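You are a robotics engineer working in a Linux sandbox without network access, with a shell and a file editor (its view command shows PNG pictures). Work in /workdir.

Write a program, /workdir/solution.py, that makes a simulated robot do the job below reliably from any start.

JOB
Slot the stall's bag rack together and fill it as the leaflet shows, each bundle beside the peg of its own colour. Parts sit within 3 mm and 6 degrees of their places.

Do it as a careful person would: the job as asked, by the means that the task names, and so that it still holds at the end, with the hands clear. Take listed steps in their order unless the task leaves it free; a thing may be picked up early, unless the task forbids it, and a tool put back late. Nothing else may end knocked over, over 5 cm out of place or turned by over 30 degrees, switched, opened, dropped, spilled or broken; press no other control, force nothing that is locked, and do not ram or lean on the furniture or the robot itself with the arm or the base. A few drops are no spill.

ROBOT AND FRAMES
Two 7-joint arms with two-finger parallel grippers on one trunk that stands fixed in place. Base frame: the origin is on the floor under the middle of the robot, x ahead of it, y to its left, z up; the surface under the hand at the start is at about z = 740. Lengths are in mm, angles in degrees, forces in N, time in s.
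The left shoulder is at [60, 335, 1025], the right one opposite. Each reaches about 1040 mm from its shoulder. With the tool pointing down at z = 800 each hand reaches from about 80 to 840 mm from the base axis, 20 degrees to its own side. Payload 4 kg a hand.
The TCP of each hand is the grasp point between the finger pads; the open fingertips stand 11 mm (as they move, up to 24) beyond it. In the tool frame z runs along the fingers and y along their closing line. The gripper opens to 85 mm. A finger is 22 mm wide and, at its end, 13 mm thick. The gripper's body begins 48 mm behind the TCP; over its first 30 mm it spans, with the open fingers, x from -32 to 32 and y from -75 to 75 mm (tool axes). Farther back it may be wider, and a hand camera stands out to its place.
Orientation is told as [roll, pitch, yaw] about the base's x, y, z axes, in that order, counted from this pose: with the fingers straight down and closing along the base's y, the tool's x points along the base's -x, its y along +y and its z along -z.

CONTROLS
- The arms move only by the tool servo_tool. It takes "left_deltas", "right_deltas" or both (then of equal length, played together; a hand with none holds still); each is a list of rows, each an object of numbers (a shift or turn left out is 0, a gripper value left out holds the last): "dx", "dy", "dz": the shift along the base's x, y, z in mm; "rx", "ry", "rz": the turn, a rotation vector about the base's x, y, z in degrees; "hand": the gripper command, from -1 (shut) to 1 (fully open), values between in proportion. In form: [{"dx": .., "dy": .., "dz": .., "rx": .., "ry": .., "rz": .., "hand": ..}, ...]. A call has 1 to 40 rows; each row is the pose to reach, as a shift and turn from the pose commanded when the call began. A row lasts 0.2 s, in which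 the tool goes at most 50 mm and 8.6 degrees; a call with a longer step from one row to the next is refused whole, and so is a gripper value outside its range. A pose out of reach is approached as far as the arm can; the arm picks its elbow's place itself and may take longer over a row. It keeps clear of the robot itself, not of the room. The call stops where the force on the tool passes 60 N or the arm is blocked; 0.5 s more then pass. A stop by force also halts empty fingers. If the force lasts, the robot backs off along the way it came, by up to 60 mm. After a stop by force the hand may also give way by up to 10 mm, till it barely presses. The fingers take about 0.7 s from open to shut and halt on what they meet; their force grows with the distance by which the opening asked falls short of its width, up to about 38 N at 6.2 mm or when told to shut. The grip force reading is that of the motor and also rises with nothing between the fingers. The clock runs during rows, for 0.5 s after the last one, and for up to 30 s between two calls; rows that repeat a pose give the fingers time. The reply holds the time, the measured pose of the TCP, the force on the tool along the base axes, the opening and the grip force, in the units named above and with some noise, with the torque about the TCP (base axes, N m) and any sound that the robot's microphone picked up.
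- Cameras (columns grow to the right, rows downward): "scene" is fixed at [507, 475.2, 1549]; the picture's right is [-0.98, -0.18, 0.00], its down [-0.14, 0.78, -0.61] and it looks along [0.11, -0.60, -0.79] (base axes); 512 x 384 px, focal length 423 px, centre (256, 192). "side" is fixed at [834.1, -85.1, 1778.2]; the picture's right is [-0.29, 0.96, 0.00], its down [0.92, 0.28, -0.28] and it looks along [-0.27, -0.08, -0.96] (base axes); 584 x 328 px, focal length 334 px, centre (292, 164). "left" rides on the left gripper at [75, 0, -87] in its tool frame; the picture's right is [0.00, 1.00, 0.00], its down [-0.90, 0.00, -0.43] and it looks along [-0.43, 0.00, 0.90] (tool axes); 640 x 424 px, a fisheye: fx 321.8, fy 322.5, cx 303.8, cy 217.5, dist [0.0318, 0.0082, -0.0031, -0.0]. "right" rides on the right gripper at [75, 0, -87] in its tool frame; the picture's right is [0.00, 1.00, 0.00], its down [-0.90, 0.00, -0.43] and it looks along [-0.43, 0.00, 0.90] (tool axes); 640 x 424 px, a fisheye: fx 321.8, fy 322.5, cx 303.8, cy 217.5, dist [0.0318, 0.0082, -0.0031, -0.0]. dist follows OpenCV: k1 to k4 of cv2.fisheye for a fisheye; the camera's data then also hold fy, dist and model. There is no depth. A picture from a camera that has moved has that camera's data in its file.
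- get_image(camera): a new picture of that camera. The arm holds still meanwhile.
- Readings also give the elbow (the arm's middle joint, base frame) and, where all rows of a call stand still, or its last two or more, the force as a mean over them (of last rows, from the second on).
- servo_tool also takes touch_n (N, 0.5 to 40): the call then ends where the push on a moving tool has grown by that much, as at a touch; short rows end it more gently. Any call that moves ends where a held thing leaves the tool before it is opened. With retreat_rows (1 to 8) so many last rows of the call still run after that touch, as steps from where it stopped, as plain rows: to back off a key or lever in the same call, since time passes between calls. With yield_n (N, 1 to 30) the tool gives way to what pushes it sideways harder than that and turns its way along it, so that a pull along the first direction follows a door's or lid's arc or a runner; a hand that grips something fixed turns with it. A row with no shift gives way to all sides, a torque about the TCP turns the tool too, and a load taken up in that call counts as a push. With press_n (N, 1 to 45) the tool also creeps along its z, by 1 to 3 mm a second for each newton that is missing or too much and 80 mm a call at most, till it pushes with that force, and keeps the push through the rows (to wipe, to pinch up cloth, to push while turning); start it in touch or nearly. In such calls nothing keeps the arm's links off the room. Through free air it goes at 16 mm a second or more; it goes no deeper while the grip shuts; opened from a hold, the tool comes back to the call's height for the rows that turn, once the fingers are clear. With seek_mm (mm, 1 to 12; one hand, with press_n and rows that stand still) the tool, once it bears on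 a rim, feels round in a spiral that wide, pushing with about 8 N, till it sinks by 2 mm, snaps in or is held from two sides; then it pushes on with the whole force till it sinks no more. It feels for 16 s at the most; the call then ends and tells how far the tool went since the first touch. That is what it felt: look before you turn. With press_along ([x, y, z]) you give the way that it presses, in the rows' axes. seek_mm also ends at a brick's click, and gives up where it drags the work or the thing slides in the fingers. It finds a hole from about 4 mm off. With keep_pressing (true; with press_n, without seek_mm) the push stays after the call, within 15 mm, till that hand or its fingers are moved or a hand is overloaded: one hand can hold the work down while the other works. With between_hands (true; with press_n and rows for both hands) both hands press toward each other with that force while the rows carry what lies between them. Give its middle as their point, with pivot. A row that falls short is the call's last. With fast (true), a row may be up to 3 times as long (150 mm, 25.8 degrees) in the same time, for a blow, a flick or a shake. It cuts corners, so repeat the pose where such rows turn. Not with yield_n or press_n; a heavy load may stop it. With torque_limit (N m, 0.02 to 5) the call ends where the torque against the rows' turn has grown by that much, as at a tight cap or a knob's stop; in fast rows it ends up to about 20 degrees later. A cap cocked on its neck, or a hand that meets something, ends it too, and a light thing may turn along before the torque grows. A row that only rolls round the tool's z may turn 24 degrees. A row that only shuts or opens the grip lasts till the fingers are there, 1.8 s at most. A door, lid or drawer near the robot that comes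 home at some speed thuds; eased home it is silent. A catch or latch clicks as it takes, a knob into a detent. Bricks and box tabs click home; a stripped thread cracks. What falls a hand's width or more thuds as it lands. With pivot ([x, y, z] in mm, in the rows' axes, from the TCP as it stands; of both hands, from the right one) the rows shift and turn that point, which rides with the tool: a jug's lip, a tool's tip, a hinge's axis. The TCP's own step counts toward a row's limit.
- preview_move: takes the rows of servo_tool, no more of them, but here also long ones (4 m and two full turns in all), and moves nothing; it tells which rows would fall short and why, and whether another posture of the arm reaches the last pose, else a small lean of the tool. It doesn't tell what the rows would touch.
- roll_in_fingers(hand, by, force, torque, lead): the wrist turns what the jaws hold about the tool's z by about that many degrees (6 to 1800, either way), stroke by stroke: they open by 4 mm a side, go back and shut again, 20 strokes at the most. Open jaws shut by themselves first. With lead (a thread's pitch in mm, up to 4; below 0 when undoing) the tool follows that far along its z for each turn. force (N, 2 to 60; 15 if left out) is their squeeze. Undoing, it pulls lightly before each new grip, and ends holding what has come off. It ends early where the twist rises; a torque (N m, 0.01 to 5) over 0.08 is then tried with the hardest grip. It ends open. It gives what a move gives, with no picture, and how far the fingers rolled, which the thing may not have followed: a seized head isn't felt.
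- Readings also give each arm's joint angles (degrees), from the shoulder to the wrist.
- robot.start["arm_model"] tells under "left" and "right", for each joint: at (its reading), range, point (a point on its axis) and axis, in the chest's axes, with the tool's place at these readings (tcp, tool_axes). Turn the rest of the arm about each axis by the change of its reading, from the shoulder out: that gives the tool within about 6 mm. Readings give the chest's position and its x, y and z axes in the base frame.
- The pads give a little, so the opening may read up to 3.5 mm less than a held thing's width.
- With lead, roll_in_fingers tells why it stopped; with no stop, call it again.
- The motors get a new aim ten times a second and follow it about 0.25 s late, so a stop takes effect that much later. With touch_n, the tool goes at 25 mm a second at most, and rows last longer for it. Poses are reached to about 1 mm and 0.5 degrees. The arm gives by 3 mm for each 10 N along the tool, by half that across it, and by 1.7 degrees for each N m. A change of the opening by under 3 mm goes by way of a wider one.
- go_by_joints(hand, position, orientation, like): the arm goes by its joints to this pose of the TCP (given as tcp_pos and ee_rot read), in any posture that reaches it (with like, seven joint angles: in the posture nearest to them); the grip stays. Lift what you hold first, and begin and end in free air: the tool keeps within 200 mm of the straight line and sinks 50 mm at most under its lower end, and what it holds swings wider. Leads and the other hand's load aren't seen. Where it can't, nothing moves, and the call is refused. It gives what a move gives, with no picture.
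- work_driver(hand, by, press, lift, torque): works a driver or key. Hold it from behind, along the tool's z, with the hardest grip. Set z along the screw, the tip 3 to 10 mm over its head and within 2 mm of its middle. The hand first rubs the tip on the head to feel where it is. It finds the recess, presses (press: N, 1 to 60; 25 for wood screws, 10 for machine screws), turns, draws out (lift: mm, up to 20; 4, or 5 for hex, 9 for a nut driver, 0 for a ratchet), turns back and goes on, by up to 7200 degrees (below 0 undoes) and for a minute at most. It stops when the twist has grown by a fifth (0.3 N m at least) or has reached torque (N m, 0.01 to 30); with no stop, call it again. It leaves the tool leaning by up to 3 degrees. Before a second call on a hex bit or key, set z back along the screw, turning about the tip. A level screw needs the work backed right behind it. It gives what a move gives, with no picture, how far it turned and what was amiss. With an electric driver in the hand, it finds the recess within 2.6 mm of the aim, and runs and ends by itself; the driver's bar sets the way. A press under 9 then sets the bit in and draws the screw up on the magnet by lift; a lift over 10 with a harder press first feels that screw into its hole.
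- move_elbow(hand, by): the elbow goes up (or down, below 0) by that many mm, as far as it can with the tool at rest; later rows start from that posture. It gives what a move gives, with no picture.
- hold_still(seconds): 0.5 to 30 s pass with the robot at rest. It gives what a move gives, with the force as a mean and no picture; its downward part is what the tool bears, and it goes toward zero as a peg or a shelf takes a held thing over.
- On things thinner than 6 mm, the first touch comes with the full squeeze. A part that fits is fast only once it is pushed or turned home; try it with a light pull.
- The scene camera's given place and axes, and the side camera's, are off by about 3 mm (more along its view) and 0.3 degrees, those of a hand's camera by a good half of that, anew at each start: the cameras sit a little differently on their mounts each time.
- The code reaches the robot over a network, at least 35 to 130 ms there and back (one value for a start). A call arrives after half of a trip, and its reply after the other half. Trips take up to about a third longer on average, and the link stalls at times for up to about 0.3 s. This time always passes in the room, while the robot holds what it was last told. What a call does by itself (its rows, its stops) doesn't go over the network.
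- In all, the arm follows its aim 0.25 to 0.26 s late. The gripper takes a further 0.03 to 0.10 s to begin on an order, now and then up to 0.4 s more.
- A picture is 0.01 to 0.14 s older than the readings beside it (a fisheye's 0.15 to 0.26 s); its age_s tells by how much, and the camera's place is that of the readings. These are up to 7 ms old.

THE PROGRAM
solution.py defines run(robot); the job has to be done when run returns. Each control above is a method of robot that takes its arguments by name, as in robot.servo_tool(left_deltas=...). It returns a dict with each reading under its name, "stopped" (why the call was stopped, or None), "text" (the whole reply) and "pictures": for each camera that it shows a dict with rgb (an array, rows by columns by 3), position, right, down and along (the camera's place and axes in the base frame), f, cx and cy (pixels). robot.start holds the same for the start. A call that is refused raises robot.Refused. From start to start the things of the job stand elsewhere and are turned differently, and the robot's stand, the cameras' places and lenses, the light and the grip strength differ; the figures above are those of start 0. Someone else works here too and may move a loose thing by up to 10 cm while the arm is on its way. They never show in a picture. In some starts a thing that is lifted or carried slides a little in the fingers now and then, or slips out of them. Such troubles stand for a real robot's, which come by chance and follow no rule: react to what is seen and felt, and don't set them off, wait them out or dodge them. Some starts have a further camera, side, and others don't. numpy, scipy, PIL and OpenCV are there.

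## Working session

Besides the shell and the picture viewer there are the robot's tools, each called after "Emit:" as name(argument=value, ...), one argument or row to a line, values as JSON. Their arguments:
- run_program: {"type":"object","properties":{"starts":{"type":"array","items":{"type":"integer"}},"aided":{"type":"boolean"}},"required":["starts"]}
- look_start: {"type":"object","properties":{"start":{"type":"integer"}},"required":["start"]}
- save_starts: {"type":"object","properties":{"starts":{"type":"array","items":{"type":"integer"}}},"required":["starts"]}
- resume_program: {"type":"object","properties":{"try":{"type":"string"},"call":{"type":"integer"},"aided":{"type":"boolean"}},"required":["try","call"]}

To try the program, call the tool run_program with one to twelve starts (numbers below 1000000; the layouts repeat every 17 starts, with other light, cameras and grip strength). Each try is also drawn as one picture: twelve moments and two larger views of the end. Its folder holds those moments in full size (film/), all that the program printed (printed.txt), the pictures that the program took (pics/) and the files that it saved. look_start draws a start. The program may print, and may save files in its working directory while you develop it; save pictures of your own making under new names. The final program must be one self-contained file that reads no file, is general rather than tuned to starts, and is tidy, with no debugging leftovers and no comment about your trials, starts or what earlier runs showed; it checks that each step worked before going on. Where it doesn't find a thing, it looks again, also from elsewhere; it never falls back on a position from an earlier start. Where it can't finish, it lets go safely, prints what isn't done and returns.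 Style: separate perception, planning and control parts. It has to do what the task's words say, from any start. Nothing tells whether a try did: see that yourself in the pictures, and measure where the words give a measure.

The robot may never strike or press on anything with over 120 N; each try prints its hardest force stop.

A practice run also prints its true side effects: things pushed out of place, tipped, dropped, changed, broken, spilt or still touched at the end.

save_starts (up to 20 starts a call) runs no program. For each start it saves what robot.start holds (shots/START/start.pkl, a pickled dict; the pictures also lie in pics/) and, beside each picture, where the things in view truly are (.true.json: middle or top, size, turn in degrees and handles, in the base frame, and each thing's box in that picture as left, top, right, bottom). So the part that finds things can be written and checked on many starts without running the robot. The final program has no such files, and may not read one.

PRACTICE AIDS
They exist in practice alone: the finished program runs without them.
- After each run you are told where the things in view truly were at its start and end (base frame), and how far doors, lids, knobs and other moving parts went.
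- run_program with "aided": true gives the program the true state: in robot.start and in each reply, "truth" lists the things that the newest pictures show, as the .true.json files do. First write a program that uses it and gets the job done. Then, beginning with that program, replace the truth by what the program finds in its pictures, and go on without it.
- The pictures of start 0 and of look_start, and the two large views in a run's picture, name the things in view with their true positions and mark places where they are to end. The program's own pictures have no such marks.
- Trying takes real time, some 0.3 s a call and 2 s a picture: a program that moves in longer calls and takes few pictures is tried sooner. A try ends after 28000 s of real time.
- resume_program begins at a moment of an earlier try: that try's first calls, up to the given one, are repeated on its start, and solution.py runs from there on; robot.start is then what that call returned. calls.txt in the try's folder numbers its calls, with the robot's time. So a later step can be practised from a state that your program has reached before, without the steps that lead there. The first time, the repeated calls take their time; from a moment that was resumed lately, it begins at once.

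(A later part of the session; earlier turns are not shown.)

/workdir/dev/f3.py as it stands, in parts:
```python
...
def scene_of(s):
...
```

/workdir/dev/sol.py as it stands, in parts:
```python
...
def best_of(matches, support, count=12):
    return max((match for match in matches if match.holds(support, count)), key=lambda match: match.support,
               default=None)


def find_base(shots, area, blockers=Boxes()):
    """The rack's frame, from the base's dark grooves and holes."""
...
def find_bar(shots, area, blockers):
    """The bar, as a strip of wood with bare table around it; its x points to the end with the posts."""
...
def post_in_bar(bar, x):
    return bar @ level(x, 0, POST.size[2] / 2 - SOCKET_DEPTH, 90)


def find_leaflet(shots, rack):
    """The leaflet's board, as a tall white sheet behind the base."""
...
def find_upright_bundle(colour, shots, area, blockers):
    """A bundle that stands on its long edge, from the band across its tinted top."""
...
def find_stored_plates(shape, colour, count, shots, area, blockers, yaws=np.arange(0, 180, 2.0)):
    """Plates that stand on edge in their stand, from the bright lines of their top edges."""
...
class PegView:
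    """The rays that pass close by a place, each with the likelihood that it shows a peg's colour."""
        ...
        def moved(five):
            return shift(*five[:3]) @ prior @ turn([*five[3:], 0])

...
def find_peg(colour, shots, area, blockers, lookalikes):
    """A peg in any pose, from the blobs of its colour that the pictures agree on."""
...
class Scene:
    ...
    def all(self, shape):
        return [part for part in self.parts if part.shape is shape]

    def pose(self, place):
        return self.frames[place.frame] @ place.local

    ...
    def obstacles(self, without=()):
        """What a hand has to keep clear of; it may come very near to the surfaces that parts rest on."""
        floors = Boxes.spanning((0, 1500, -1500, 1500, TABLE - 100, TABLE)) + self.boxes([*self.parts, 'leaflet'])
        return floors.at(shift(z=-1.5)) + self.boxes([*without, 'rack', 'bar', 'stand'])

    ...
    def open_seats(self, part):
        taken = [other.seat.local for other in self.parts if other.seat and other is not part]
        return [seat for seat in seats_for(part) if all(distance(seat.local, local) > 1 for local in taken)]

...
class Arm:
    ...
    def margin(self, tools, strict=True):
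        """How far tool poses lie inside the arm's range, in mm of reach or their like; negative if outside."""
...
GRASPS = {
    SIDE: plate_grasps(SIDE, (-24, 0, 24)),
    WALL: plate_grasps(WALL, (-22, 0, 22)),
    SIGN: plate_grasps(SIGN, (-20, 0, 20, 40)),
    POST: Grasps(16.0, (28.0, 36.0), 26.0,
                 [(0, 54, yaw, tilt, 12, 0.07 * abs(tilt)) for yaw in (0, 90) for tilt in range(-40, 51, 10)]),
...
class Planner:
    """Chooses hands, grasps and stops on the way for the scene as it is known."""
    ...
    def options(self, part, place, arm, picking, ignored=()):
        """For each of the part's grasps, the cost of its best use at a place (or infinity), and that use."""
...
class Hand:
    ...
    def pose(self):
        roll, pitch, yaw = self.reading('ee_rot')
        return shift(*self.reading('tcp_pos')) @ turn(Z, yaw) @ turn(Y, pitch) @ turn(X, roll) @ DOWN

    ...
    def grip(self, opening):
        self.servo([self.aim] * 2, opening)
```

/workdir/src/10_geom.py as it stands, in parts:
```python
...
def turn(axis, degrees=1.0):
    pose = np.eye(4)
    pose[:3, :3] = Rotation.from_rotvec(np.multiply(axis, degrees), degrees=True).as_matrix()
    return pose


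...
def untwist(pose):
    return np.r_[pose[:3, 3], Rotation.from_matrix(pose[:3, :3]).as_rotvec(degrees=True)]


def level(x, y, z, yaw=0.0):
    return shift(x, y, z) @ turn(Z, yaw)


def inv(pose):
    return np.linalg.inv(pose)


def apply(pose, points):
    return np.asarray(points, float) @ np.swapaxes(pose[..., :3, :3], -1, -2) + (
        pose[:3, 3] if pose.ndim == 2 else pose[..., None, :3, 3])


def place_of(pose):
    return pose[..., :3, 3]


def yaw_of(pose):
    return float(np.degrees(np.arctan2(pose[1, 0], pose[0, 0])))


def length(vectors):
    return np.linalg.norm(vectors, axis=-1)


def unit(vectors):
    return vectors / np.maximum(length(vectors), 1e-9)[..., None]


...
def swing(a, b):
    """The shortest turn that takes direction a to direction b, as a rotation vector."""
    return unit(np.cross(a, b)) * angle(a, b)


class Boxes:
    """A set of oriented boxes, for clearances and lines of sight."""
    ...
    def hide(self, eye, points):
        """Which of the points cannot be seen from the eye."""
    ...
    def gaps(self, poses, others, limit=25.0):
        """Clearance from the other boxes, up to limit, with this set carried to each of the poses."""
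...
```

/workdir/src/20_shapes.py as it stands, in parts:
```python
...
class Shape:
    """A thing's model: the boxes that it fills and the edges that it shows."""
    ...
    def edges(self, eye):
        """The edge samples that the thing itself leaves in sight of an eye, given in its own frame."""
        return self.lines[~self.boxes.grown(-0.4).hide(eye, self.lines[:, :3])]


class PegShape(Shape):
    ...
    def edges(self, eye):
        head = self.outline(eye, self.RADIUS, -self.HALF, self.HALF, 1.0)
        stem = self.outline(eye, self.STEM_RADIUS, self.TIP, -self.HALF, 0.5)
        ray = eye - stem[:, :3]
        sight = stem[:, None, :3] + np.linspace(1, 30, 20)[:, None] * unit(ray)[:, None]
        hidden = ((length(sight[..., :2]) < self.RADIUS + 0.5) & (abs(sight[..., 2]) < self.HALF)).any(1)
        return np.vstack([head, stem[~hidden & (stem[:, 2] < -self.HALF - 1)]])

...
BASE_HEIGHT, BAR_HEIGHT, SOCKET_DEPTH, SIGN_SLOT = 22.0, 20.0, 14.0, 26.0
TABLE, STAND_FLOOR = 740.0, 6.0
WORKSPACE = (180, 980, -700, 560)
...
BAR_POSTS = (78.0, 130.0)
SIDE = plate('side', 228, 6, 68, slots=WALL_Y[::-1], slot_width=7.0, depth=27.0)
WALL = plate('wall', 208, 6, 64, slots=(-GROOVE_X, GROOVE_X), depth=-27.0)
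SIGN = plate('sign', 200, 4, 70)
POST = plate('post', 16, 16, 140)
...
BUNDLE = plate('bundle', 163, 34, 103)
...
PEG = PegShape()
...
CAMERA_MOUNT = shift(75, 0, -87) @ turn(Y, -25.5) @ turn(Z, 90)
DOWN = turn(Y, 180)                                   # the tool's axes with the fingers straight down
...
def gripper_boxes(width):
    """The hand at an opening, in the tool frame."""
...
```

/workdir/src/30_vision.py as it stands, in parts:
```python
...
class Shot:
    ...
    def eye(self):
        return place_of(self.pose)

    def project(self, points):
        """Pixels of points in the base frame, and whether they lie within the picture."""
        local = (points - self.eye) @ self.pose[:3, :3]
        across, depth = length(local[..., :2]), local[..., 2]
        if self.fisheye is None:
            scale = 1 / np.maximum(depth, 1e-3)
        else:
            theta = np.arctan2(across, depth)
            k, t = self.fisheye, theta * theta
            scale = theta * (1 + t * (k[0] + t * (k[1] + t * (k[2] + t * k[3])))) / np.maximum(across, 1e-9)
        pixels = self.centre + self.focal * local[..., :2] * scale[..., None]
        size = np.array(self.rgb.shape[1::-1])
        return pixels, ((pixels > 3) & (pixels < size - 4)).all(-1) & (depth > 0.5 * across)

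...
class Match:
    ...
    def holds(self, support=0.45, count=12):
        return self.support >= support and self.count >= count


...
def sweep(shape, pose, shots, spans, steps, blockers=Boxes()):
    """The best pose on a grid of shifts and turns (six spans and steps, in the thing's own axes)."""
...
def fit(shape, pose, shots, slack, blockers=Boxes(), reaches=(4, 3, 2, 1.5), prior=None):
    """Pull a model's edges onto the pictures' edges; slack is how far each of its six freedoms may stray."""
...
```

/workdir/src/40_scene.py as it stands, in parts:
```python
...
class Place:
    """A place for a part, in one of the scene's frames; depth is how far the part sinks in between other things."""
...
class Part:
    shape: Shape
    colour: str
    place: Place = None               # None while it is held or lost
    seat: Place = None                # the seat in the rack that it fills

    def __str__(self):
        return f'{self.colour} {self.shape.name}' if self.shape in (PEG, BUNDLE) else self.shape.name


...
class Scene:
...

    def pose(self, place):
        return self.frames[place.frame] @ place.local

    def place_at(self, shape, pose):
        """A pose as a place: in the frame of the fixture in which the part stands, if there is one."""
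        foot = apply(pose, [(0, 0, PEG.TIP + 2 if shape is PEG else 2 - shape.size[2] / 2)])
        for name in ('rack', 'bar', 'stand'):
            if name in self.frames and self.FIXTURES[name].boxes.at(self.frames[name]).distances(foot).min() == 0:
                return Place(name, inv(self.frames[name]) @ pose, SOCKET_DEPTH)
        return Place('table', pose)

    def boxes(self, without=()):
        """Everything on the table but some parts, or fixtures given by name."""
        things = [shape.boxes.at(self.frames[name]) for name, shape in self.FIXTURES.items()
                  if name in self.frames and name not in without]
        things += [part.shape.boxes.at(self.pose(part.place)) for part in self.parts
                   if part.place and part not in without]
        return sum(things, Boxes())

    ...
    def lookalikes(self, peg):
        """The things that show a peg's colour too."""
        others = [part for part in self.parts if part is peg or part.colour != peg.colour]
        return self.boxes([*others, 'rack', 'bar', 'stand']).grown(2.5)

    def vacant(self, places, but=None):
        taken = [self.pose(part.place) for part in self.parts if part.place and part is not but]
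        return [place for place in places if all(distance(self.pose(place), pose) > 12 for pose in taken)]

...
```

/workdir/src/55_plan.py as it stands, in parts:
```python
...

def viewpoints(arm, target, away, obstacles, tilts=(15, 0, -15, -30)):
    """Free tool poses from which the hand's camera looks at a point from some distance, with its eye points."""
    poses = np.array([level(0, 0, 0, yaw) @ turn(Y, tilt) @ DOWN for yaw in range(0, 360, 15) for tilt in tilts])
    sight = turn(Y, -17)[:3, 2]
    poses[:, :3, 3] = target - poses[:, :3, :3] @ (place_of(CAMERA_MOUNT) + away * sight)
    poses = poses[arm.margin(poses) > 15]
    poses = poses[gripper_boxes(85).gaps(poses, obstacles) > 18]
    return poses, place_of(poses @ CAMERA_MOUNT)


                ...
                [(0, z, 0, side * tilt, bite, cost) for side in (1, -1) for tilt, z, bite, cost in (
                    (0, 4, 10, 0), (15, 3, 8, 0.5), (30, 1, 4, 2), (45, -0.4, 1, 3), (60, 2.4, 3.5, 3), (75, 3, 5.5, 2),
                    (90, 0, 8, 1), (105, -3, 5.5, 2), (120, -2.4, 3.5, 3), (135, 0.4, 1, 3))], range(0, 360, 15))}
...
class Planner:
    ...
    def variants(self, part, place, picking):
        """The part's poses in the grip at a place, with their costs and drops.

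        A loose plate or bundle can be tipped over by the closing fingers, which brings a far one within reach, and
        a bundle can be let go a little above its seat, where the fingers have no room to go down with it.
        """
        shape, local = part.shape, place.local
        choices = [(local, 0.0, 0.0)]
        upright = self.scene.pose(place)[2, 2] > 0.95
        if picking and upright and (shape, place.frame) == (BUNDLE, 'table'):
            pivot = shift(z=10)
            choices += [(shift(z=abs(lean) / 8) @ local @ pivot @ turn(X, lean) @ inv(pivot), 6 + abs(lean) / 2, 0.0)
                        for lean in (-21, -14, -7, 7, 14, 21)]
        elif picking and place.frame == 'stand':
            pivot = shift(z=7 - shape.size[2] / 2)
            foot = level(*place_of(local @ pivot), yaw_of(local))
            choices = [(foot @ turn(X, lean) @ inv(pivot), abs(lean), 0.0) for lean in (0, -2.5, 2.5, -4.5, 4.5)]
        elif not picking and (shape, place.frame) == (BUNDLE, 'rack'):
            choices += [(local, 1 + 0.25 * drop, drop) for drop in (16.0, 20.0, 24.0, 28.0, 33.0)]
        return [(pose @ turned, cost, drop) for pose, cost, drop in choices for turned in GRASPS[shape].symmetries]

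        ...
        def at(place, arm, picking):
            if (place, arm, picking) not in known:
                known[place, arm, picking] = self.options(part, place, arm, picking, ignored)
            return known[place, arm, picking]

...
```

```bash
cd /workdir; cat dev/run_survey.py dev/sv.py dev/dbg.py dev/f1.py dev/f2.py tt.py src/00_head.py; ls runs runs/007_start10 | head -60; cd dev; python3 f3.py 0 15 4
```

```text
import pickle
def run(robot):
    hands={s:Hand(robot,s) for s in('left','right')}
    P=robot.start['pictures']
    for s,h in hands.items():
        m=camera_mount(P[s],h.pose); h.mount=m
    log=[('start',robot.start)]
    shots=[hands[s].shot_of(P[s]) for s in hands]+[Shot(P[c]) for c in P if c not in hands]
    m=find_base(shots,740)
    bx,by,_=apply(m.pose,[15,13,0])
    L,R=hands['left'],hands['right']
    def snap(h,x,y,z,yaw,pitch=0):
        T=level(x,y,z,yaw)@turn(Y,pitch)@DOWN
        while h.arm.margin(T)<10 and T[0,3]>400: T=shift(-10)@T
        ok=h.go(T); r=robot.get_image(camera=h.side); log.append((h.side,h.readings,r))
        if not ok: print('short',place_of(T),yaw)
    snap(L,bx-80,by+250,980,90)
    snap(L,bx+100,by+250,980,90)
    snap(L,bx+60,by+230,980,180)
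    snap(L,bx,by+300,980,270)
    snap(R,bx,by-60,980,90)
    snap(R,bx-130,by-350,1000,90)
    snap(R,bx,by-350,1000,90)
    snap(R,bx+130,by-350,1000,90)
    snap(R,bx+120,by-300,1000,180)
    snap(R,bx+100,by-230,1000,270)
    snap(R,bx-80,by-230,1000,270)
    pickle.dump(log,open('survey.pkl','wb'))
from dbg import *
from t4 import FakeRobot
def survey(s):
    f=sorted(glob.glob(f'/workdir/runs/*_start{s}/survey.pkl'))[-1]
    log=pickle.load(open(f,'rb')); d=log[0][1]
    r=FakeRobot(d); hands={k:Hand(r,k) for k in('left','right')}; P=d['pictures']
    for k,h in hands.items(): h.mount=camera_mount(P[k],h.pose)
    hands['left'].other,hands['right'].other=hands['right'],hands['left']
    first=[hands[k].shot_of(P[k]) for k in hands]; fixed=[Shot(P[c],hands['left'].boxes()+hands['right'].boxes()) for c in P if c not in hands]
    shots=[]
    for k,rd,rep in log[1:]:
        hands[k].readings=rd; shots.append(hands[k].shot_of(rep['pictures'][k]))
    return first,fixed,shots,log
if __name__=='__main__':
    first,fixed,shots,log=survey(int(sys.argv[1]))
    save('/workdir/v/a.png',grid([s.rgb.astype(np.uint8) for s in shots+fixed[:1]],3))
    print(log[1][2].keys()); print(log[1][2].get('truth')[:2])
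import sys; sys.path.insert(0,'/workdir/dev')
from sol import *
import sol, pickle, json, glob, time
from vw import grid, save, load
np.set_printoptions(precision=2,suppress=True,linewidth=200)
def draw(shot,items,k=2,blockers=Boxes(),crop=None,gamma=1):
    im=cv2.resize((255*(shot.rgb/255)**gamma).astype(np.uint8),None,fx=k,fy=k,interpolation=cv2.INTER_CUBIC)
    for it in items:
        shape,pose=it[:2]; col=it[2] if len(it)>2 else (0,255,255)
        l=edges_in_sight(shape,pose,shot,blockers)
        if not len(l): continue
        p,n,_=shot.edge_normals(apply(pose,l[:,:3]),l[:,3:]@pose[:3,:3].T)
        for a,b in zip((p+.5)*k-.5,n):
            t=np.array([b[1],-b[0]])*1.5
            cv2.line(im,tuple(((a-t)*16).astype(int)),tuple(((a+t)*16).astype(int)),col,1,cv2.LINE_AA,4)
    if crop: im=im[int(crop[2]*k):int(crop[3]*k),int(crop[0]*k):int(crop[1]*k)]
    return im
def start(s): return pickle.load(open(f'/workdir/shots/{s}/start.pkl','rb'))
def truth(s):
    T={}
    for f in sorted(glob.glob(f'/workdir/shots/{s}/pics/*.true.json')):
        for t in json.load(open(f))['things']: T[(t['name'],tuple(t['centre']))]=t
    return list(T.values())
from sv import *
def err(m,t,half=True):
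    if m is None: return 'NONE'
    d=inv(level(*t['centre'],t['yaw']))@m.pose
    y=yaw_of(d); y=wrap(2*y)/2 if half else y
    return '%.2f(%.1f %.1f %.1f|%.1f)'%(m.support,*place_of(d),y)
if __name__=='__main__':
  res={}
  for s in map(int,sys.argv[1:]):
    first,fixed,shots,log=survey(s); tr=truth(s); N=lambda n:sorted([t for t in tr if n in t['name']],key=lambda t:t['centre'][0])
    t0=time.time(); b=find_base(first+fixed,WORKSPACE); b0=b; b=find_base(shots,area_round(b.pose,220)); print(round(b0.support,2),round(distance(b0.pose,b.pose),1),end=" "); t1=time.time()
    bb=Match(b.pose@shift(15.25,13,-11),b.support,0); x,y,_=place_of(bb.pose)
    print(s,'base',err(bb,N('base')[0],False),end=' ')
    lf=find_leaflet(fixed,b.pose); t2=time.time(); print('leaf',lf and (round(lf.support,2),(place_of(lf.pose)-N('base')[0]['centre']).round(),round(yaw_of(lf.pose))),end=' ')
    right=(x-280,x+400,y-560,y-100); left=(x-280,x+300,y+100,y+460)
    B={c:find_upright_bundle(c,shots[5:],right,Boxes()) for c in COLOURS}; t3=time.time()
    blk=sum((BUNDLE.boxes.at(m.pose) for m in B.values() if m),Boxes())
    bar=find_bar(shots[4:],right,blk+BASE.boxes.at(b.pose)); t4=time.time()
    print('bar',bar and err(Match(bar.pose@shift(130,0,56),bar.support,0),dict(N('post')[1],yaw=0),False))
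    print('   bundles',*[err(B[c],N(c+' bag')[0]) if c!='red' else B[c] and '%.2f'%B[c].support for c in COLOURS])
    out=[]; pb=Boxes(); yaws=np.arange(0,180,2.); PL=[]
    for shp,c,n,nm in ((SIDE,'teal',2,'slotted'),(SIGN,'orange',1,'stall'),(WALL,'wood',5,'cross')):
        ms=sorted(find_stored_plates(shp,c,n,shots[:4],left,pb,yaws),key=lambda m:m.pose[0,3]); out+=[err(m,t) for m,t in zip(ms,N(nm))]+['MISSING']*(n-len(ms))
        pb=sum((shp.boxes.at(m.pose) for m in ms),pb); PL+=[(shp.name,m.pose) for m in ms]
        if shp is SIDE: yaws=yaw_of(ms[0].pose)+np.arange(-4,5.)
    print('   ',*out); 
    if s<2: print('    t',np.diff([t0,t1,t2,t3,t4,time.time()]))
    pickle.dump(dict(rack=b.pose,leaf=lf and lf.pose,bar=bar.pose,B={c:m.pose for c,m in B.items()},PL=PL),open(f'/workdir/dev/lay{s}.pkl','wb'))
from sv import *
from f1 import err
SH={'side':SIDE,'wall':WALL,'sign':SIGN}
for s in map(int,sys.argv[1:]):
    first,fixed,shots,log=survey(s); tr=truth(s); N=lambda n:sorted([t for t in tr if n in t['name']],key=lambda t:t['centre'][0])
    L=pickle.load(open(f'lay{s}.pkl','rb')); x,y,_=apply(L['rack'],[15,13,0]); right=(x-280,x+400,y-560,y-100)
    lf=find_leaflet(fixed+first,L['rack']); L['leaf']=lf.pose
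    blk=sum((BUNDLE.boxes.at(p) for p in L['B'].values()),BASE.boxes.at(L['rack']))
    bar=find_bar(shots[4:],right,blk); L['bar']=bar.pose
    posts=[settle(POST,post_in_bar(bar.pose,k),shots[4:],blk+BAR.boxes.at(bar.pose)+POST.boxes.at(post_in_bar(bar.pose,208-k)),4.) for k in BAR_POSTS]
    L['posts']=[m.pose for m in posts]
    print(s,'leaf',round(lf.support,2),(place_of(lf.pose)-N('base')[0]['centre']).round(),'bar',err(Match(bar.pose@shift(130,0,56),bar.support,0),dict(N('post')[1],yaw=0),False),'posts',*[err(m,t) for m,t in zip(posts,N('post'))])
    blk=sum([POST.boxes.at(m.pose) for m in posts]+[SH[n].boxes.at(p) for n,p in L['PL']],blk+BAR.boxes.at(bar.pose)+LEAFLET.boxes.at(lf.pose))
    t0=time.time(); L['pegs']={}; out=[]
    for c in COLOURS:
        look=BUNDLE.boxes.at(L['B'][c]).grown(2)+LEAFLET.boxes.at(lf.pose)+SIGN.boxes.at([p for n,p in L['PL'] if n=='sign'][0]).grown(3)
        m=find_peg(c,shots[4:],(x-280,x+400,y-560,y+100),blk,look)
        if m is None: out.append(c+' NONE'); continue
        L['pegs'][c]=m.pose; t=N(c+' marker'); ctr=apply(m.pose,[0,0,-7])
        o='%s %.2f tilt %.0f z%.1f'%(c[0],m.support,angle(m.pose[:3,2],Z),m.pose[2,3])
        if t: o+=' (%.1f %.1f %.1f|%d)'%(*(ctr-t[0]['centre']),t[0]['tilt'])
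        out.append(o)
    print('    ',' ; '.join(out),round(time.time()-t0,1))
    pickle.dump(L,open(f'lay{s}.pkl','wb'))
import json,glob,sys,pickle
def truth(s):
    T={}
    for f in sorted(glob.glob(f'shots/{s}/pics/*.true.json')):
        for t in json.load(open(f))['things']:
            T[(t['name'],tuple(t['centre']))]=t
    return list(T.values())
if __name__=='__main__':
  for s in sys.argv[1:]:
    d=pickle.load(open(f'shots/{s}/start.pkl','rb'))
    print('---',s,d['left_tcp_pos'],d['left_ee_rot'],d['right_tcp_pos'],d['right_ee_rot'],list(d['pictures']))
    for t in sorted(truth(s),key=lambda t:t['name']):
        print('  ',t['name'],t['centre'],t['size'],t['yaw'],t['tilt'],{k:v for k,v in t.items() if k not in('name','centre','size','yaw','tilt','box','foot_top_z')})
"""Assemble the stall's bag rack as its leaflet shows, and fill it.

The leaflet's steps: two slotted sides into the base's grooves, five cross walls onto them, four pegs into
the base, two posts, the sign into the posts, and each bundle beside the peg of its colour.

Lengths are in mm and angles in degrees; a pose is a 4 x 4 matrix in the robot's base frame.
"""
import itertools
from dataclasses import dataclass, field
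from functools import cached_property

import cv2
import numpy as np
from scipy import ndimage
from scipy.spatial.transform import Rotation

runs:
002_start0
003_start0
004_start0
005_start1
005_start2
006_start0
006_start3
006_start4
006_start5
006_start6
006_start7
006_start8
006_start9
007_start10
007_start11
007_start12
007_start13
007_start14
007_start15
007_start16

runs/007_start10:
calls.txt
film
film.png
pics
printed.txt
solution.py
survey.pkl
== 0
  early green peg 0 ['r>rack c5 x-0 t-0 o32 d0']
   side l>rack c0 x-24 t-0 o30 d0 | r>rack c5 x-24 t-20 o30 d0
   wall l>rack c1 x-22 t10 o30 d0 | l>rack c1 x-22 t10 o30 d0 | l>rack c1 x-22 t10 o30 d0 | r>rack c1 x-22 t-10 o30 d0 | r>rack c1 x-22 t-10 o30 d0
   peg r:NONE | g:r>rack c5 x-1 t-15 o32 d0 | p:r>rack c6 x1 t15 o32 d0 | o:r>rack c6 x1 t15 o32 d0
   post r>rack c0 x0 t-0 o36 d0 | r>rack c1 x-0 t10 o36 d0
   sign l>rack c7 x-20 t40 o30 d0
   bundle r:r>rack c12 x-0 t-0 o46 d28 | g:r>rack c10 x1 t12 o68 d24 | p:r>rack c9 x-0 t-0 o54 d24 | o:r>rack c8 x-0 t-0 o68 d24
   t 1
== 15
  early green peg 0 ['r>rack c2 x-0 t-0 o32 d0']
   side l>rack c0 x-24 t-0 o30 d0 | l>rack c2 x-24 t10 o30 d0
   wall l>rack c0 x-22 t-0 o30 d0 | l>rack c0 x-22 t-0 o22 d0 | l>rack c0 x-22 t-0 o30 d0 | l>rack c1 x-22 t-0 o30 d0 | l>rack c3 x-22 t-20 o30 d0
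   peg r:NONE | g:r>rack c4 x1 t15 o32 d0 | p:r>rack c6 x-1 t-15 o32 d0 | o:r>rack c6 x1 t15 o32 d0
   post r>rack c1 x-0 t20 o36 d0 | r>rack c3 x-0 t30 o36 d0
   sign l>stand c6 x-20 t-0 o30 d0 l>rack c8 x-20 t40 o22 d0
   bundle r:r>rack c19 x-41 t-12 o54 d33 | g:r>rack c23 x-2 t-24 o68 d28 | p:r>rack c9 x-0 t-0 o68 d24 | o:r>rack c8 x-0 t-0 o68 d24
   t 1
== 4
  early green peg 90 ['r>rack c16 x6 t105 o32 d0', 'l>rack c15 x7 t60 o32 d0']
  early purple peg 90 None
   side l>rack c0 x-24 t-0 o30 d0 | l>rack c0 x-24 t-0 o30 d0
   wall l>rack c0 x-22 t-0 o30 d0 | l>rack c0 x-22 t-0 o30 d0 | l>rack c0 x-22 t-0 o30 d0 | l>rack c0 x-22 t-0 o30 d0 | l>rack c1 x-22 t-0 o30 d0
   peg r:NONE | g:NONE | p:NONE | o:r>rack c6 x1 t15 o32 d0
   post r>rack c1 x-0 t10 o36 d0 | r>rack c3 x-0 t20 o36 d0
   sign l>rack c5 x-20 t30 o30 d0
   bundle r:r>rack c14 x1 t12 o68 d33 | g:r>rack c28 x-0 t-0 o68 d24 | p:r>rack c8 x-0 t-0 o68 d24 | o:r>rack c8 x-0 t-0 o68 d24
   t 2
```

View /workdir/start0/pics/000_scene.png

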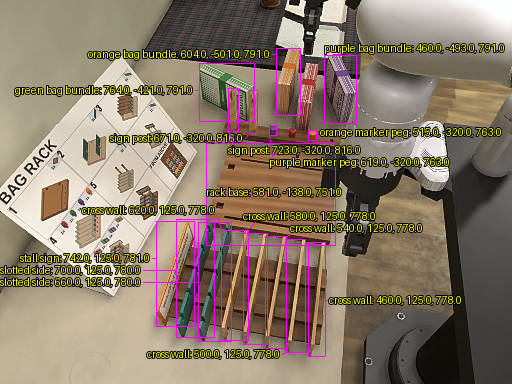

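View /workdir/start0/pics/000_left.png

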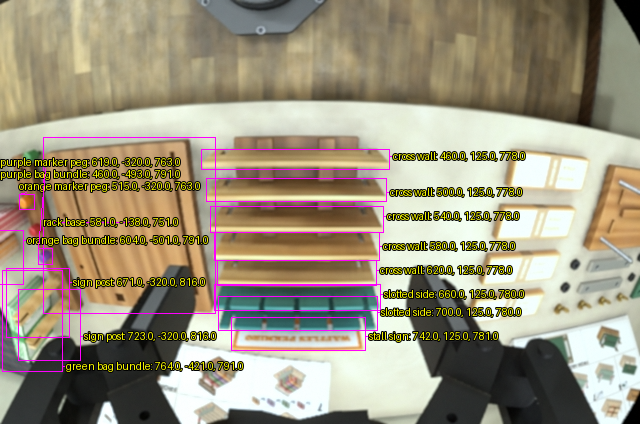

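```bash
cd /workdir; ls v; cat > dev/g1.py <<'E'
from f3 import *
sc,arms=scene_of(0); pl=Planner(sc,arms)
for shp in (SIDE,WALL):
    for part in sc.all(shp): part.place=part.seat=sc.open_seats(part)[0]
peg=sc.all(PEG)[0]
seat=sc.open_seats(peg)[0]
for arm in arms:
    c,o=pl.options(peg,peg.place,arm,True); c2,o2=pl.options(peg,seat,arm,False)
    print(arm.side,c,c2)
print(peg.place, sc.pose(peg.place))
for p in sc.all(PEG): print(p, p.place.frame, place_of(p.place.local))
E
cd dev; python3 g1.py
```

```text
a.png
b.png
lefts0.png
lefts1.png
rights0.png
rights1.png
s0_scene.png
s0_side.png
s13_scene.png
s15_scene.png
s2_scene.png
scenes0.png
scenes1.png
sides0.png
sides1.png
left [inf inf inf inf inf inf inf inf inf inf inf inf inf inf inf inf inf inf inf inf] [inf inf inf inf inf inf inf inf inf inf inf inf inf inf inf inf inf inf inf inf]
right [1.31 2.48 3.44  inf  inf  inf  inf  inf  inf  inf 1.31 2.48 6.54 4.57  inf  inf  inf  inf  inf  inf] [inf inf inf inf inf inf inf inf inf inf inf inf inf inf inf inf inf inf inf inf]
Place(frame='bar', local=array([[  1.  ,   0.  ,   0.  , -27.33],
       [ -0.  ,   1.  ,   0.  ,  -0.12],
       [ -0.  ,  -0.  ,   1.  ,  10.14],
       [  0.  ,   0.  ,   0.  ,   1.  ]]), depth=14.0) [[   1.      0.     -0.    566.86]
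 [  -0.      1.      0.   -319.62]
 [  -0.     -0.      1.    770.  ]
 [   0.      0.      0.      1.  ]]
red peg bar [-27.33  -0.12  10.14]
green peg table [ 443.1 -285.8  764. ]
purple peg bar [24.82 -0.11 10.14]
orange peg bar [-79.09  -0.11  10.14]
```

```bash
cd /workdir/dev; cat >> g1.py <<'E'
g=GRASPS[PEG]; arm=arms[1]
names=['finger','lever','inner','outer','k']*2+['palm','p2','wrist','back','cam','cam2','cam3']
others=sc.obstacles([peg])
for gi in (0,1,2,11,12):
  for yaw in (0,180,90,270,15,345,30):
    T=sc.pose(seat)@turn(Z,yaw)@g.poses[gi]
    out=[]
    for w in (19,26):
        b=gripper_boxes(w); gs=[Boxes(b.poses[i],b.halves[i]).gaps(T[None],others)[0] for i in range(len(b.halves))]
        out+=[(names[i],round(x,1)) for i,x in enumerate(gs) if x<3]
    print(gi,yaw,round(arm.margin(T)),[(a,float(b)) for a,b in out])
E
python3 g1.py | tail -35
```

```text
0 0 117 [('inner', -1.5), ('inner', -1.5), ('inner', -1.5), ('inner', -1.5)]
0 180 94 [('inner', -1.5), ('inner', -1.5), ('inner', -1.5), ('inner', -1.5)]
0 90 -54 [('lever', -7.0), ('inner', 1.5), ('lever', -6.5), ('inner', 0.5)]
0 270 117 [('lever', -7.0), ('inner', 1.5), ('lever', -6.5), ('inner', 0.5)]
0 15 96 [('finger', 2.4), ('lever', -2.6), ('inner', -1.6), ('finger', 0.6), ('lever', -2.6), ('inner', -5.1)]
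0 345 117 [('finger', 2.4), ('lever', -2.6), ('inner', -1.6), ('outer', -0.4), ('finger', 0.6), ('lever', -2.6), ('inner', -5.1), ('outer', -0.4)]
0 30 66 [('lever', -10.9), ('inner', 0.4), ('finger', 1.2), ('lever', -10.9), ('inner', -2.8)]
1 0 87 [('wrist', -3.6), ('wrist', -3.6)]
1 180 60 [('finger', -1.5), ('lever', -7.2), ('inner', -5.5), ('outer', -5.0), ('finger', -1.5), ('lever', -7.2), ('inner', -5.5), ('finger', -2.3), ('lever', -7.4), ('inner', -9.0), ('outer', -5.0), ('finger', -2.3), ('lever', -7.4), ('inner', -9.0)]
1 90 -57 [('finger', 0.8), ('lever', -10.6), ('inner', -8.5), ('outer', -4.6), ('outer', -9.7), ('finger', 0.7), ('lever', -10.1), ('inner', -12.0), ('outer', -4.6), ('outer', -9.7)]
1 270 35 [('finger', 0.8), ('lever', -10.6), ('inner', -8.5), ('outer', -4.6), ('finger', 0.7), ('lever', -10.1), ('inner', -12.0), ('outer', -4.6)]
1 15 62 [('finger', 2.4), ('inner', 2.2), ('wrist', 0.4), ('back', -14.8), ('finger', -0.9), ('inner', 1.4), ('wrist', 0.4), ('back', -14.8)]
1 345 95 [('k', -0.4), ('finger', 2.4), ('inner', 2.2), ('outer', 2.0), ('wrist', 1.6), ('k', -0.4), ('finger', -0.9), ('inner', 1.4), ('outer', 2.0), ('wrist', 1.6)]
1 30 39 [('lever', -1.4), ('inner', 0.7), ('wrist', -0.4), ('back', -16.4), ('finger', 1.2), ('lever', -1.3), ('inner', -2.8), ('wrist', -0.4), ('back', -16.4)]
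2 0 52 [('outer', 1.0), ('k', -16.6), ('palm', -0.6), ('p2', -5.0), ('wrist', -14.6), ('outer', 1.0), ('k', -16.6), ('palm', -0.6), ('p2', -5.0), ('wrist', -14.6)]
2 180 38 [('finger', -1.5), ('lever', -14.5), ('inner', -14.5), ('outer', -6.0), ('k', 2.7), ('finger', -1.5), ('lever', -14.5), ('inner', -14.5), ('k', 2.7), ('palm', -3.0), ('finger', -5.0), ('lever', -11.0), ('inner', -14.0), ('outer', -6.0), ('k', 2.7), ('finger', -5.0), ('lever', -11.0), ('inner', -14.0), ('k', 2.7), ('palm', -3.0)]
2 90 -55 [('finger', -4.5), ('lever', -16.8), ('inner', -8.5), ('outer', -3.8), ('outer', -9.7), ('finger', -8.0), ('lever', -17.0), ('inner', -12.0), ('outer', -3.8), ('outer', -9.7)]
2 270 -26 [('finger', -4.5), ('lever', -16.8), ('inner', -8.5), ('outer', -3.8), ('finger', -8.0), ('lever', -17.0), ('inner', -12.0), ('outer', -3.8)]
2 15 39 [('finger', 2.4), ('k', -1.2), ('palm', -16.3), ('p2', -0.8), ('wrist', -22.4), ('back', -12.4), ('finger', 0.4), ('k', -1.2), ('palm', -16.3), ('p2', -0.8), ('wrist', -22.4), ('back', -12.4)]
2 345 63 [('outer', -2.5), ('k', -0.4), ('finger', 2.4), ('p2', -17.3), ('wrist', 1.6), ('outer', -2.5), ('k', -0.4), ('finger', 0.4), ('p2', -17.3), ('wrist', 1.6)]
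2 30 25 [('k', -0.2), ('palm', -17.2), ('p2', -1.7), ('wrist', -23.2), ('back', -14.3), ('finger', 1.2), ('k', -0.2), ('palm', -17.2), ('p2', -1.7), ('wrist', -23.2), ('back', -14.3)]
11 0 125 [('finger', -1.5), ('lever', -7.2), ('inner', -5.5), ('finger', -1.5), ('lever', -7.2), ('inner', -5.5), ('outer', -5.0), ('finger', -2.3), ('lever', -7.4), ('inner', -9.0), ('finger', -2.3), ('lever', -7.4), ('inner', -9.0), ('outer', -5.0)]
11 180 115 [('wrist', -3.6), ('wrist', -3.6)]
11 90 -42 [('finger', 0.8), ('lever', -10.6), ('inner', -8.5), ('outer', -4.6), ('finger', 0.7), ('lever', -10.1), ('inner', -12.0), ('outer', -4.6)]
11 270 60 [('outer', -9.7), ('finger', 0.8), ('lever', -10.6), ('inner', -8.5), ('outer', -4.6), ('outer', -9.7), ('finger', 0.7), ('lever', -10.1), ('inner', -12.0), ('outer', -4.6)]
11 15 117 [('finger', 2.4), ('lever', -14.8), ('inner', -6.3), ('finger', 2.6), ('lever', -2.4), ('inner', -10.7), ('finger', -1.1), ('lever', -15.0), ('inner', -7.1), ('finger', 2.5), ('lever', -2.4), ('inner', -10.7)]
11 345 105 [('finger', 2.6), ('lever', -2.4), ('inner', -10.7), ('finger', 2.4), ('lever', -14.8), ('inner', -6.3), ('outer', -0.8), ('finger', 2.5), ('lever', -2.4), ('inner', -10.7), ('finger', -1.1), ('lever', -15.0), ('inner', -7.1), ('outer', -0.8)]
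11 30 96 [('finger', 1.8), ('lever', -14.3), ('inner', -9.5), ('lever', 2.4), ('inner', -7.5), ('finger', -0.1), ('lever', -17.8), ('inner', -9.9), ('inner', -7.5)]
12 0 101 [('finger', -1.5), ('lever', -14.5), ('inner', -14.5), ('k', 2.7), ('finger', -1.5), ('lever', -14.5), ('inner', -14.5), ('outer', -6.0), ('k', 2.7), ('palm', -3.0), ('finger', -5.0), ('lever', -11.0), ('inner', -14.0), ('k', 2.7), ('finger', -5.0), ('lever', -11.0), ('inner', -14.0), ('outer', -6.0), ('k', 2.7), ('palm', -3.0)]
12 180 132 [('outer', 1.0), ('k', -16.6), ('palm', -0.6), ('p2', -5.0), ('wrist', -14.6), ('outer', 1.0), ('k', -16.6), ('palm', -0.6), ('p2', -5.0), ('wrist', -14.6)]
12 90 -26 [('finger', -4.5), ('lever', -16.8), ('inner', -8.5), ('outer', -3.8), ('cam', 2.2), ('cam2', 2.0), ('finger', -8.0), ('lever', -17.0), ('inner', -12.0), ('outer', -3.8), ('cam', 2.2), ('cam2', 2.0)]
12 270 -31 [('outer', -9.7), ('finger', -4.5), ('lever', -16.8), ('inner', -8.5), ('outer', -3.8), ('outer', -9.7), ('finger', -8.0), ('lever', -17.0), ('inner', -12.0), ('outer', -3.8)]
12 15 136 [('finger', -4.3), ('lever', -16.6), ('inner', -14.2), ('k', 2.7), ('finger', -7.2), ('lever', -8.9), ('inner', -15.4), ('outer', -10.8), ('palm', -8.6), ('cam', -7.6), ('cam2', -9.1), ('finger', -5.5), ('lever', -20.1), ('inner', -13.7), ('k', 2.7), ('finger', -7.4), ('lever', -5.4), ('inner', -15.4), ('outer', -10.8), ('palm', -8.6), ('cam', -7.6), ('cam2', -9.1)]
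12 345 63 [('finger', -7.2), ('lever', -8.9), ('inner', -15.4), ('finger', -4.3), ('lever', -16.6), ('inner', -14.2), ('outer', 1.4), ('k', 2.7), ('palm', -8.6), ('cam', -7.6), ('cam2', -9.1), ('finger', -7.4), ('lever', -5.4), ('inner', -15.4), ('finger', -5.5), ('lever', -20.1), ('inner', -13.7), ('outer', 1.4), ('k', 2.7), ('palm', -8.6), ('cam', -7.6), ('cam2', -9.1)]
12 30 101 [('finger', -6.8), ('lever', -15.1), ('inner', -15.0), ('outer', -1.5), ('finger', -3.3), ('lever', -1.9), ('inner', -8.4), ('k', 2.7), ('palm', -8.6), ('cam', -7.6), ('cam2', -9.1), ('finger', -8.7), ('lever', -13.7), ('inner', -14.5), ('outer', -1.5), ('finger', -1.4), ('lever', 1.6), ('inner', -8.4), ('k', 2.7), ('palm', -8.6), ('cam', -7.6), ('cam2', -9.1)]
```

```bash
cd /workdir; cat dev/t4.py; cat dev/arm_model0.txt | head -c 900; echo; head -5 runs/007_start10/calls.txt | cut -c1-300; ls runs/007_start10/pics | head -8; tail -8 runs/004_start0/calls.txt | cut -c1-400; cat runs/004_start0/printed.txt | tail -12 | cut -c1-900; df -h /workdir | tail -1
```

```text
from dbg import *
class FakeRobot:
    def __init__(s,d): s.start=dict(d); s.start.setdefault('arm_model',eval(open('/workdir/dev/arm_model0.txt').read()))
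if __name__=='__main__':
  for i in range(17):
    d=start(i); r=FakeRobot(d); hands={s:Hand(r,s) for s in('left','right')}; P=d['pictures']
    for s,h in hands.items(): h.mount=camera_mount(P[s],h.pose)
    shots=[hands[s].shot_of(P[s]) for s in hands]+[Shot(P[c]) for c in P if c not in hands]
    t=time.time(); m=find_base(shots,740); t=time.time()-t
    b=[t for t in truth(i) if t['name']=='rack base'][0]
    print(i,round(t,1),round(m.support,2),apply(m.pose,[15.25,13,-11])-b['centre'],round(wrap(yaw_of(m.pose)-b['yaw']),1),d['chest position'],[(round(float(h.spin)),round(float(h.arm.posture(h.pose)[2]))) for h in hands.values()])
{'left': {'at': [4.89, 19.34, -31.69, 83.51, 10.17, 80.03, 143.12], 'range': [[-175.0, 175.0], [-126.0, 126.0], [-175.0, 175.0], [2.0, 145.0], [-175.0, 175.0], [-117.0, 117.0], [-175.0, 175.0]], 'point': [[60.0, 330.0, -128.4], [60.5, 335.4, 0.0], [130.4, 335.8, 198.5], [196.2, 324.7, 398.1], [356.8, 196.3, 363.1], [440.1, 133.6, 344.8], [440.0, 133.4, 177.3]], 'axis': [[0.0, 0.0, -1.0], [0.0853, 0.9964, 0.0], [0.3299, -0.0282, 0.9436], [0.5664, 0.8056, -0.1739], [0.7877, -0.5912, -0.1732], [0.6003, 0.7998, 0.0], [0.0, 0.0, -1.0]], 'slides': [False, False, False, False, False, False, False], 'tcp': [440.0, 133.4, 35.3], 'tool_axes': [[-1.0, 0.0002, 0.0], [0.0002, 1.0, 0.0], [0.0, 0.0, -1.0]]}, 'right': {'at': [28.02, 40.17, 68.83, 81.26, -37.29, 83.42, -139.93], 'range': [[-175.0, 175.0], [-126.0, 126.0], [-175.0, 175.0], [2.0, 145.0], [-175.0, 175.0], [-117.0, 117.0], [-175.0, 175.0]], 
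1 10.2 s servo_tool
2 10.2 s get_image
3 12.2 s servo_tool
4 12.3 s get_image
5 15.9 s servo_tool
000_left.json
000_left.png
000_right.json
000_right.png
000_scene.json
000_scene.png
000_side.json
000_side.png
89 93.8 s hold_still
90 93.8 s get_image
91 94.9 s hold_still
92 95.0 s get_image
93 96.3 s servo_tool
94 97.3 s servo_tool
95 98.3 s hold_still
96 98.4 s get_image
right_wrist_force: [-0.2, -1.2, -0.8]
right_mean force: [-0.06, 0.17, 0.06]
right_ft_torque: [0.0, 0.03, -0.01]
right_width: 85.3
right_grip_force: 0.0
right_joint angles: [0.8, 53.5, 19.6, 92.1, -67.9, 75.7, -33.5]
right_elbow: [398.1, -330.9, 1273.4]
left joints allow a turn about the tool's z of: [240.0, -170.0]
the left tool went since the first touch: [-2.2, -2.3, -14.0]
chest position: [0.7, 0.8, 1024.9]
chest axes: [[1.0, 0.0, 0.0], [0.0, 1.0, 0.0], [0.0, 0.0, 1.0]]
stopped in row 3 (left hand): it sank and bears again, or is held from two sides; the commanded pose is now the measured one
/dev/vda        252G  2.0G   80G   3% /
```

```bash
cd /workdir; python3 - <<'E'
import re
p='src/55_plan.py'; s=open(p).read()
# viewpoints
a=s.index('def viewpoints'); b=s.index('# ====',a)
s=s[:a]+'''def eyes_round(target, away, slopes):
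    """Points on rings above a target, at some angles from the vertical."""
    return np.array([apply(level(*target, azimuth) @ turn(Y, slope), away * Z)
                     for slope in slopes for azimuth in range(0, 360, 20)])


def poses_seeing(eye, target):
    """Tool poses that put the hand's camera at an eye point, with the target in view and clear of the fingers."""
    toward = swing(-Z, target - eye)
    turns = (Rotation.from_rotvec(np.repeat([[0.0], [0.35], [0.7], [1.0]], 18, 0) * toward, degrees=True)
             * Rotation.from_rotvec(np.tile(np.arange(0, 360, 20), 4)[:, None] * Z, degrees=True))
    poses = np.tile(np.eye(4), (len(turns), 1, 1))
    poses[:, :3, :3] = turns.as_matrix() @ DOWN[:3, :3]
    poses[:, :3, 3] = eye - poses[:, :3, :3] @ place_of(CAMERA_MOUNT)
    right, down, along = ((target - eye) @ (poses @ CAMERA_MOUNT)[:, :3, :3]).T
    return poses[(abs(right) < 0.5 * along) & (down > -0.42 * along) & (down < 0.03 * along)]


def insight(shape, pose, eye, blockers, freedoms):
    """How firmly the edges that an eye sees pin down some of a thing's six freedoms (an information matrix)."""
    lines = shape.edges(apply(inv(pose), eye))
    lines = lines[~blockers.hide(eye, apply(pose, lines[:, :3]))]
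    sight = lines[:, :3] - apply(inv(pose), eye)
    normals = np.cross(unit(sight), lines[:, 3:]) * (300 / length(sight))[:, None]
    rows = np.c_[normals, np.cross(lines[:, :3], normals) / shape.size.max() * 2][:, freedoms]
    return rows.T @ rows


'''+s[b:]
s=s.replace("(0, 4, 10, 0), (15, 3, 8, 0.5), (30, 1, 4, 2),","(0, 4, 10, 0), (6, 4, 10, 0), (10, 4, 9, 0.2), (15, 3, 8, 0.5), (30, 1, 4, 2),\n                   ")
s=s.replace("choices += [(local, 1 + 0.25 * drop, drop) for drop in (16.0, 20.0, 24.0, 28.0, 33.0)]","choices += [(local, 1 + 0.5 * drop, drop) for drop in np.arange(9.0, 40.0, 3.0)]")
open(p,'w').write(s)
E
cat > src/45_observe.py <<'E'


class Observer:
    """Keeps the scene in step with what the pictures show."""

    def __init__(self, scene):
        self.scene = scene

    def find_rack(self, shots, area=WORKSPACE):
        match = find_base(shots, area)
        if match:
            self.scene.frames['rack'] = match.pose
        return match is not None

    def find_missing(self, shots, left, right):
        """Look for all that has no place yet: plates in the left area, and the rest in the right one."""
        scene = self.scene
        if 'leaflet' not in scene.frames and (match := find_leaflet(shots, scene.frames['rack'])):
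            scene.frames['leaflet'] = match.pose
        for part in scene.missing(BUNDLE):
            if match := find_upright_bundle(part.colour, shots, right, scene.boxes()):
                part.place = scene.place_at(BUNDLE, match.pose)
        if 'bar' not in scene.frames and (match := find_bar(shots, right, scene.boxes())):
            scene.frames['bar'] = match.pose
        if 'bar' in scene.frames:
            self.find_posts(shots)
        self.find_plates(shots, left)
        for part in scene.missing(PEG):
            if match := find_peg(part.colour, shots, WORKSPACE, scene.boxes(), scene.lookalikes(part)):
                part.place = scene.place_at(PEG, match.pose)

    def find_posts(self, shots):
        scene = self.scene
        for place in scene.vacant([Place('bar', post_in_bar(np.eye(4), x), SOCKET_DEPTH) for x in BAR_POSTS]):
            match = fit(POST, scene.pose(place), shots, np.array([3, 3, 0.5, 0.3, 0.3, 0.5]), scene.boxes())
            if match.holds(0.4) and scene.missing(POST):
                scene.missing(POST)[0].place = scene.place_at(POST, match.pose)

    def find_plates(self, shots, area):
        scene, found = self.scene, []
        for shape in (SIDE, SIGN, WALL):
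            stored = [scene.pose(part.place) for part in scene.plates() if part.place and not part.seat]
            yaws = yaw_of(stored[0]) + np.arange(-4.0, 5.0) if stored else np.arange(0, 180, 2.0)
            if parts := scene.missing(shape):
                blockers = scene.boxes(['stand'])
                for part, match in zip(parts, find_stored_plates(shape, parts[0].colour, len(parts), shots, area,
                                                                 blockers, yaws)):
                    part.place = Place('table', match.pose)
                    found.append(part)
        if found and 'stand' not in scene.frames:
            first = scene.pose(found[0].place)
            x, y, _ = apply(inv(first), [place_of(scene.pose(part.place)) for part in found]).T
            middle = apply(first, (np.median(x), (y.min() + y.max()) / 2, 0))
            scene.frames['stand'] = level(*middle[:2], TABLE, yaw_of(first))
            scene.slots = list(y - (y.min() + y.max()) / 2)
        for part in found:
            part.place = scene.place_at(part.shape, scene.pose(part.place))

    def match_part(self, part, pose, shots, slack, blockers, span=0.0):
        """Fit a part that is near a pose; span widens the search along its loose freedoms first."""
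        if part.shape is PEG:
            view = PegView(part.colour, place_of(pose), shots, blockers, self.scene.lookalikes(part))
            match = view.fit(pose, np.r_[abs(pose[:3, :3]) @ slack[:3], slack[3:5]])
            return best_of([match], 0.65, 20)
        spans = np.where(slack >= 2, span * np.array([1, 1, 1, 0.6, 0.6, 0.6]), 0.0)
        guess = sweep(part.shape, pose, shots, spans, np.full(6, 1.0) * np.maximum(spans / 6, 0.5), blockers)
        return best_of([fit(part.shape, guess, shots, slack, blockers, (3, 2, 1.5))], 0.4)

    def confirm(self, part, shots):
        """Refine the place of a part that should be at rest where it was last seen; tells whether it is there."""
        scene = self.scene
        pose = scene.pose(part.place)
        if part.shape is PEG:
            slack = np.array([4, 4, 0.5, 0, 0]) if abs(pose[2, 2]) > 0.95 else np.array([0.7, 4, 4, 15, 1])
        elif part.shape is POST:
            slack = np.array([3, 3, 0.5, 0.5, 0.5, 1.5])
        else:
            slack = np.array([4, 3, 0.5, 0.3 if part.shape is BUNDLE else 1.5, 0.3, 2])
        match = self.match_part(part, pose, shots, slack, scene.boxes([part]), 5.0)
        print('   confirm', part, match and (round(match.support, 2), match.count, untwist(inv(pose) @ match.pose).round(1)))  # DBG
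        if match:
            part.place = scene.place_at(part.shape, match.pose)
        return match is not None

    def register(self, name, shots, blockers):
        """Tie the shots to a fixture: the first one gives its pose, and the others' cameras are moved to agree.

        Returns the pose with the shots that show the fixture, or None if the first one does not.
        """
        model, frame = self.scene.model(name), self.scene.frames[name]
        matches = []
        for shot in shots:
            guess = sweep(model, frame, [shot], (4, 4, 0, 0, 0, 0.6), (0.8, 0.8, 1, 1, 1, 0.3), blockers)
            matches.append(fit(model, guess, [shot], np.array([3, 3, 1, 0.25, 0.25, 0.5]), blockers, (3, 2, 1.5)))
        print('   register', [(round(m.support, 2), m.count, untwist(inv(frame) @ m.pose).round(1)) for m in matches])  # DBG
        if not matches[0].holds(0.35, 25):
            return None
        seen = matches[0].pose
        tied = [shot.moved(seen @ inv(match.pose)) for shot, match in zip(shots, matches) if match.holds(0.35, 25)]
        return seen, tied

    def in_hand(self, part, tool, grip, shots):
        """The held part's pose in the tool frame; between the pads it can only slide and pivot."""
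        closing = abs(grip[1, :3]) > 0.7
        slack = np.r_[np.where(closing, 0.4, 6.0), np.where(closing, 4.0, 0.3)]
        match = self.match_part(part, tool @ grip, shots, slack, self.scene.boxes([part]), 8.0)
        print('   in hand', part, match and (round(match.support, 2), match.count, untwist(inv(tool @ grip) @ match.pose).round(1)))  # DBG
        return match and inv(tool) @ match.pose
E
python3 - <<'E'
p='/workdir/src/40_scene.py'; s=open(p).read()
s=s.replace('''    def pose(self, place):
''','''    def missing(self, shape):
        return [part for part in self.all(shape) if not part.place and not part.held]

    def plates(self):
        return [part for part in self.parts if part.shape in (SIDE, WALL, SIGN)]

    def pose(self, place):
''')
s=s.replace('''    seat: Place = None                # the seat in the rack that it fills
''','''    seat: Place = None                # the seat in the rack that it fills
    held: bool = False
''')
s=s.replace('''    def boxes(self, without=()):
''','''    def model(self, name):
        """A fixture together with the parts that stand fast in it, as one shape."""
        boxes, lines = self.FIXTURES[name].boxes, [self.FIXTURES[name].lines]
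        for part in self.parts:
            if name == 'rack' and part.seat and part.shape in (SIDE, WALL, POST):
                local = part.seat.local
                boxes = boxes + part.shape.boxes.at(local)
                lines.append(np.c_[apply(local, part.shape.lines[:, :3]), part.shape.lines[:, 3:] @ local[:3, :3].T])
        return Shape(name, boxes, np.vstack(lines))

    def boxes(self, without=()):
''')
open(p,'w').write(s)
p='/workdir/src/30_vision.py'; s=open(p).read()
s=s.replace('''    def project(self, points):
''','''    def moved(self, by):
        shot = copy.copy(self)
        shot.pose, shot.robot_boxes = by @ self.pose, self.robot_boxes.at(by)
        return shot

    def project(self, points):
''')
open(p,'w').write(s)
p='/workdir/src/00_head.py'; s=open(p).read()
s=s.replace('import itertools\n','import copy\nimport itertools\n').replace('dataclass, field','dataclass')
open(p,'w').write(s)
E
```

```text
(no output)
```

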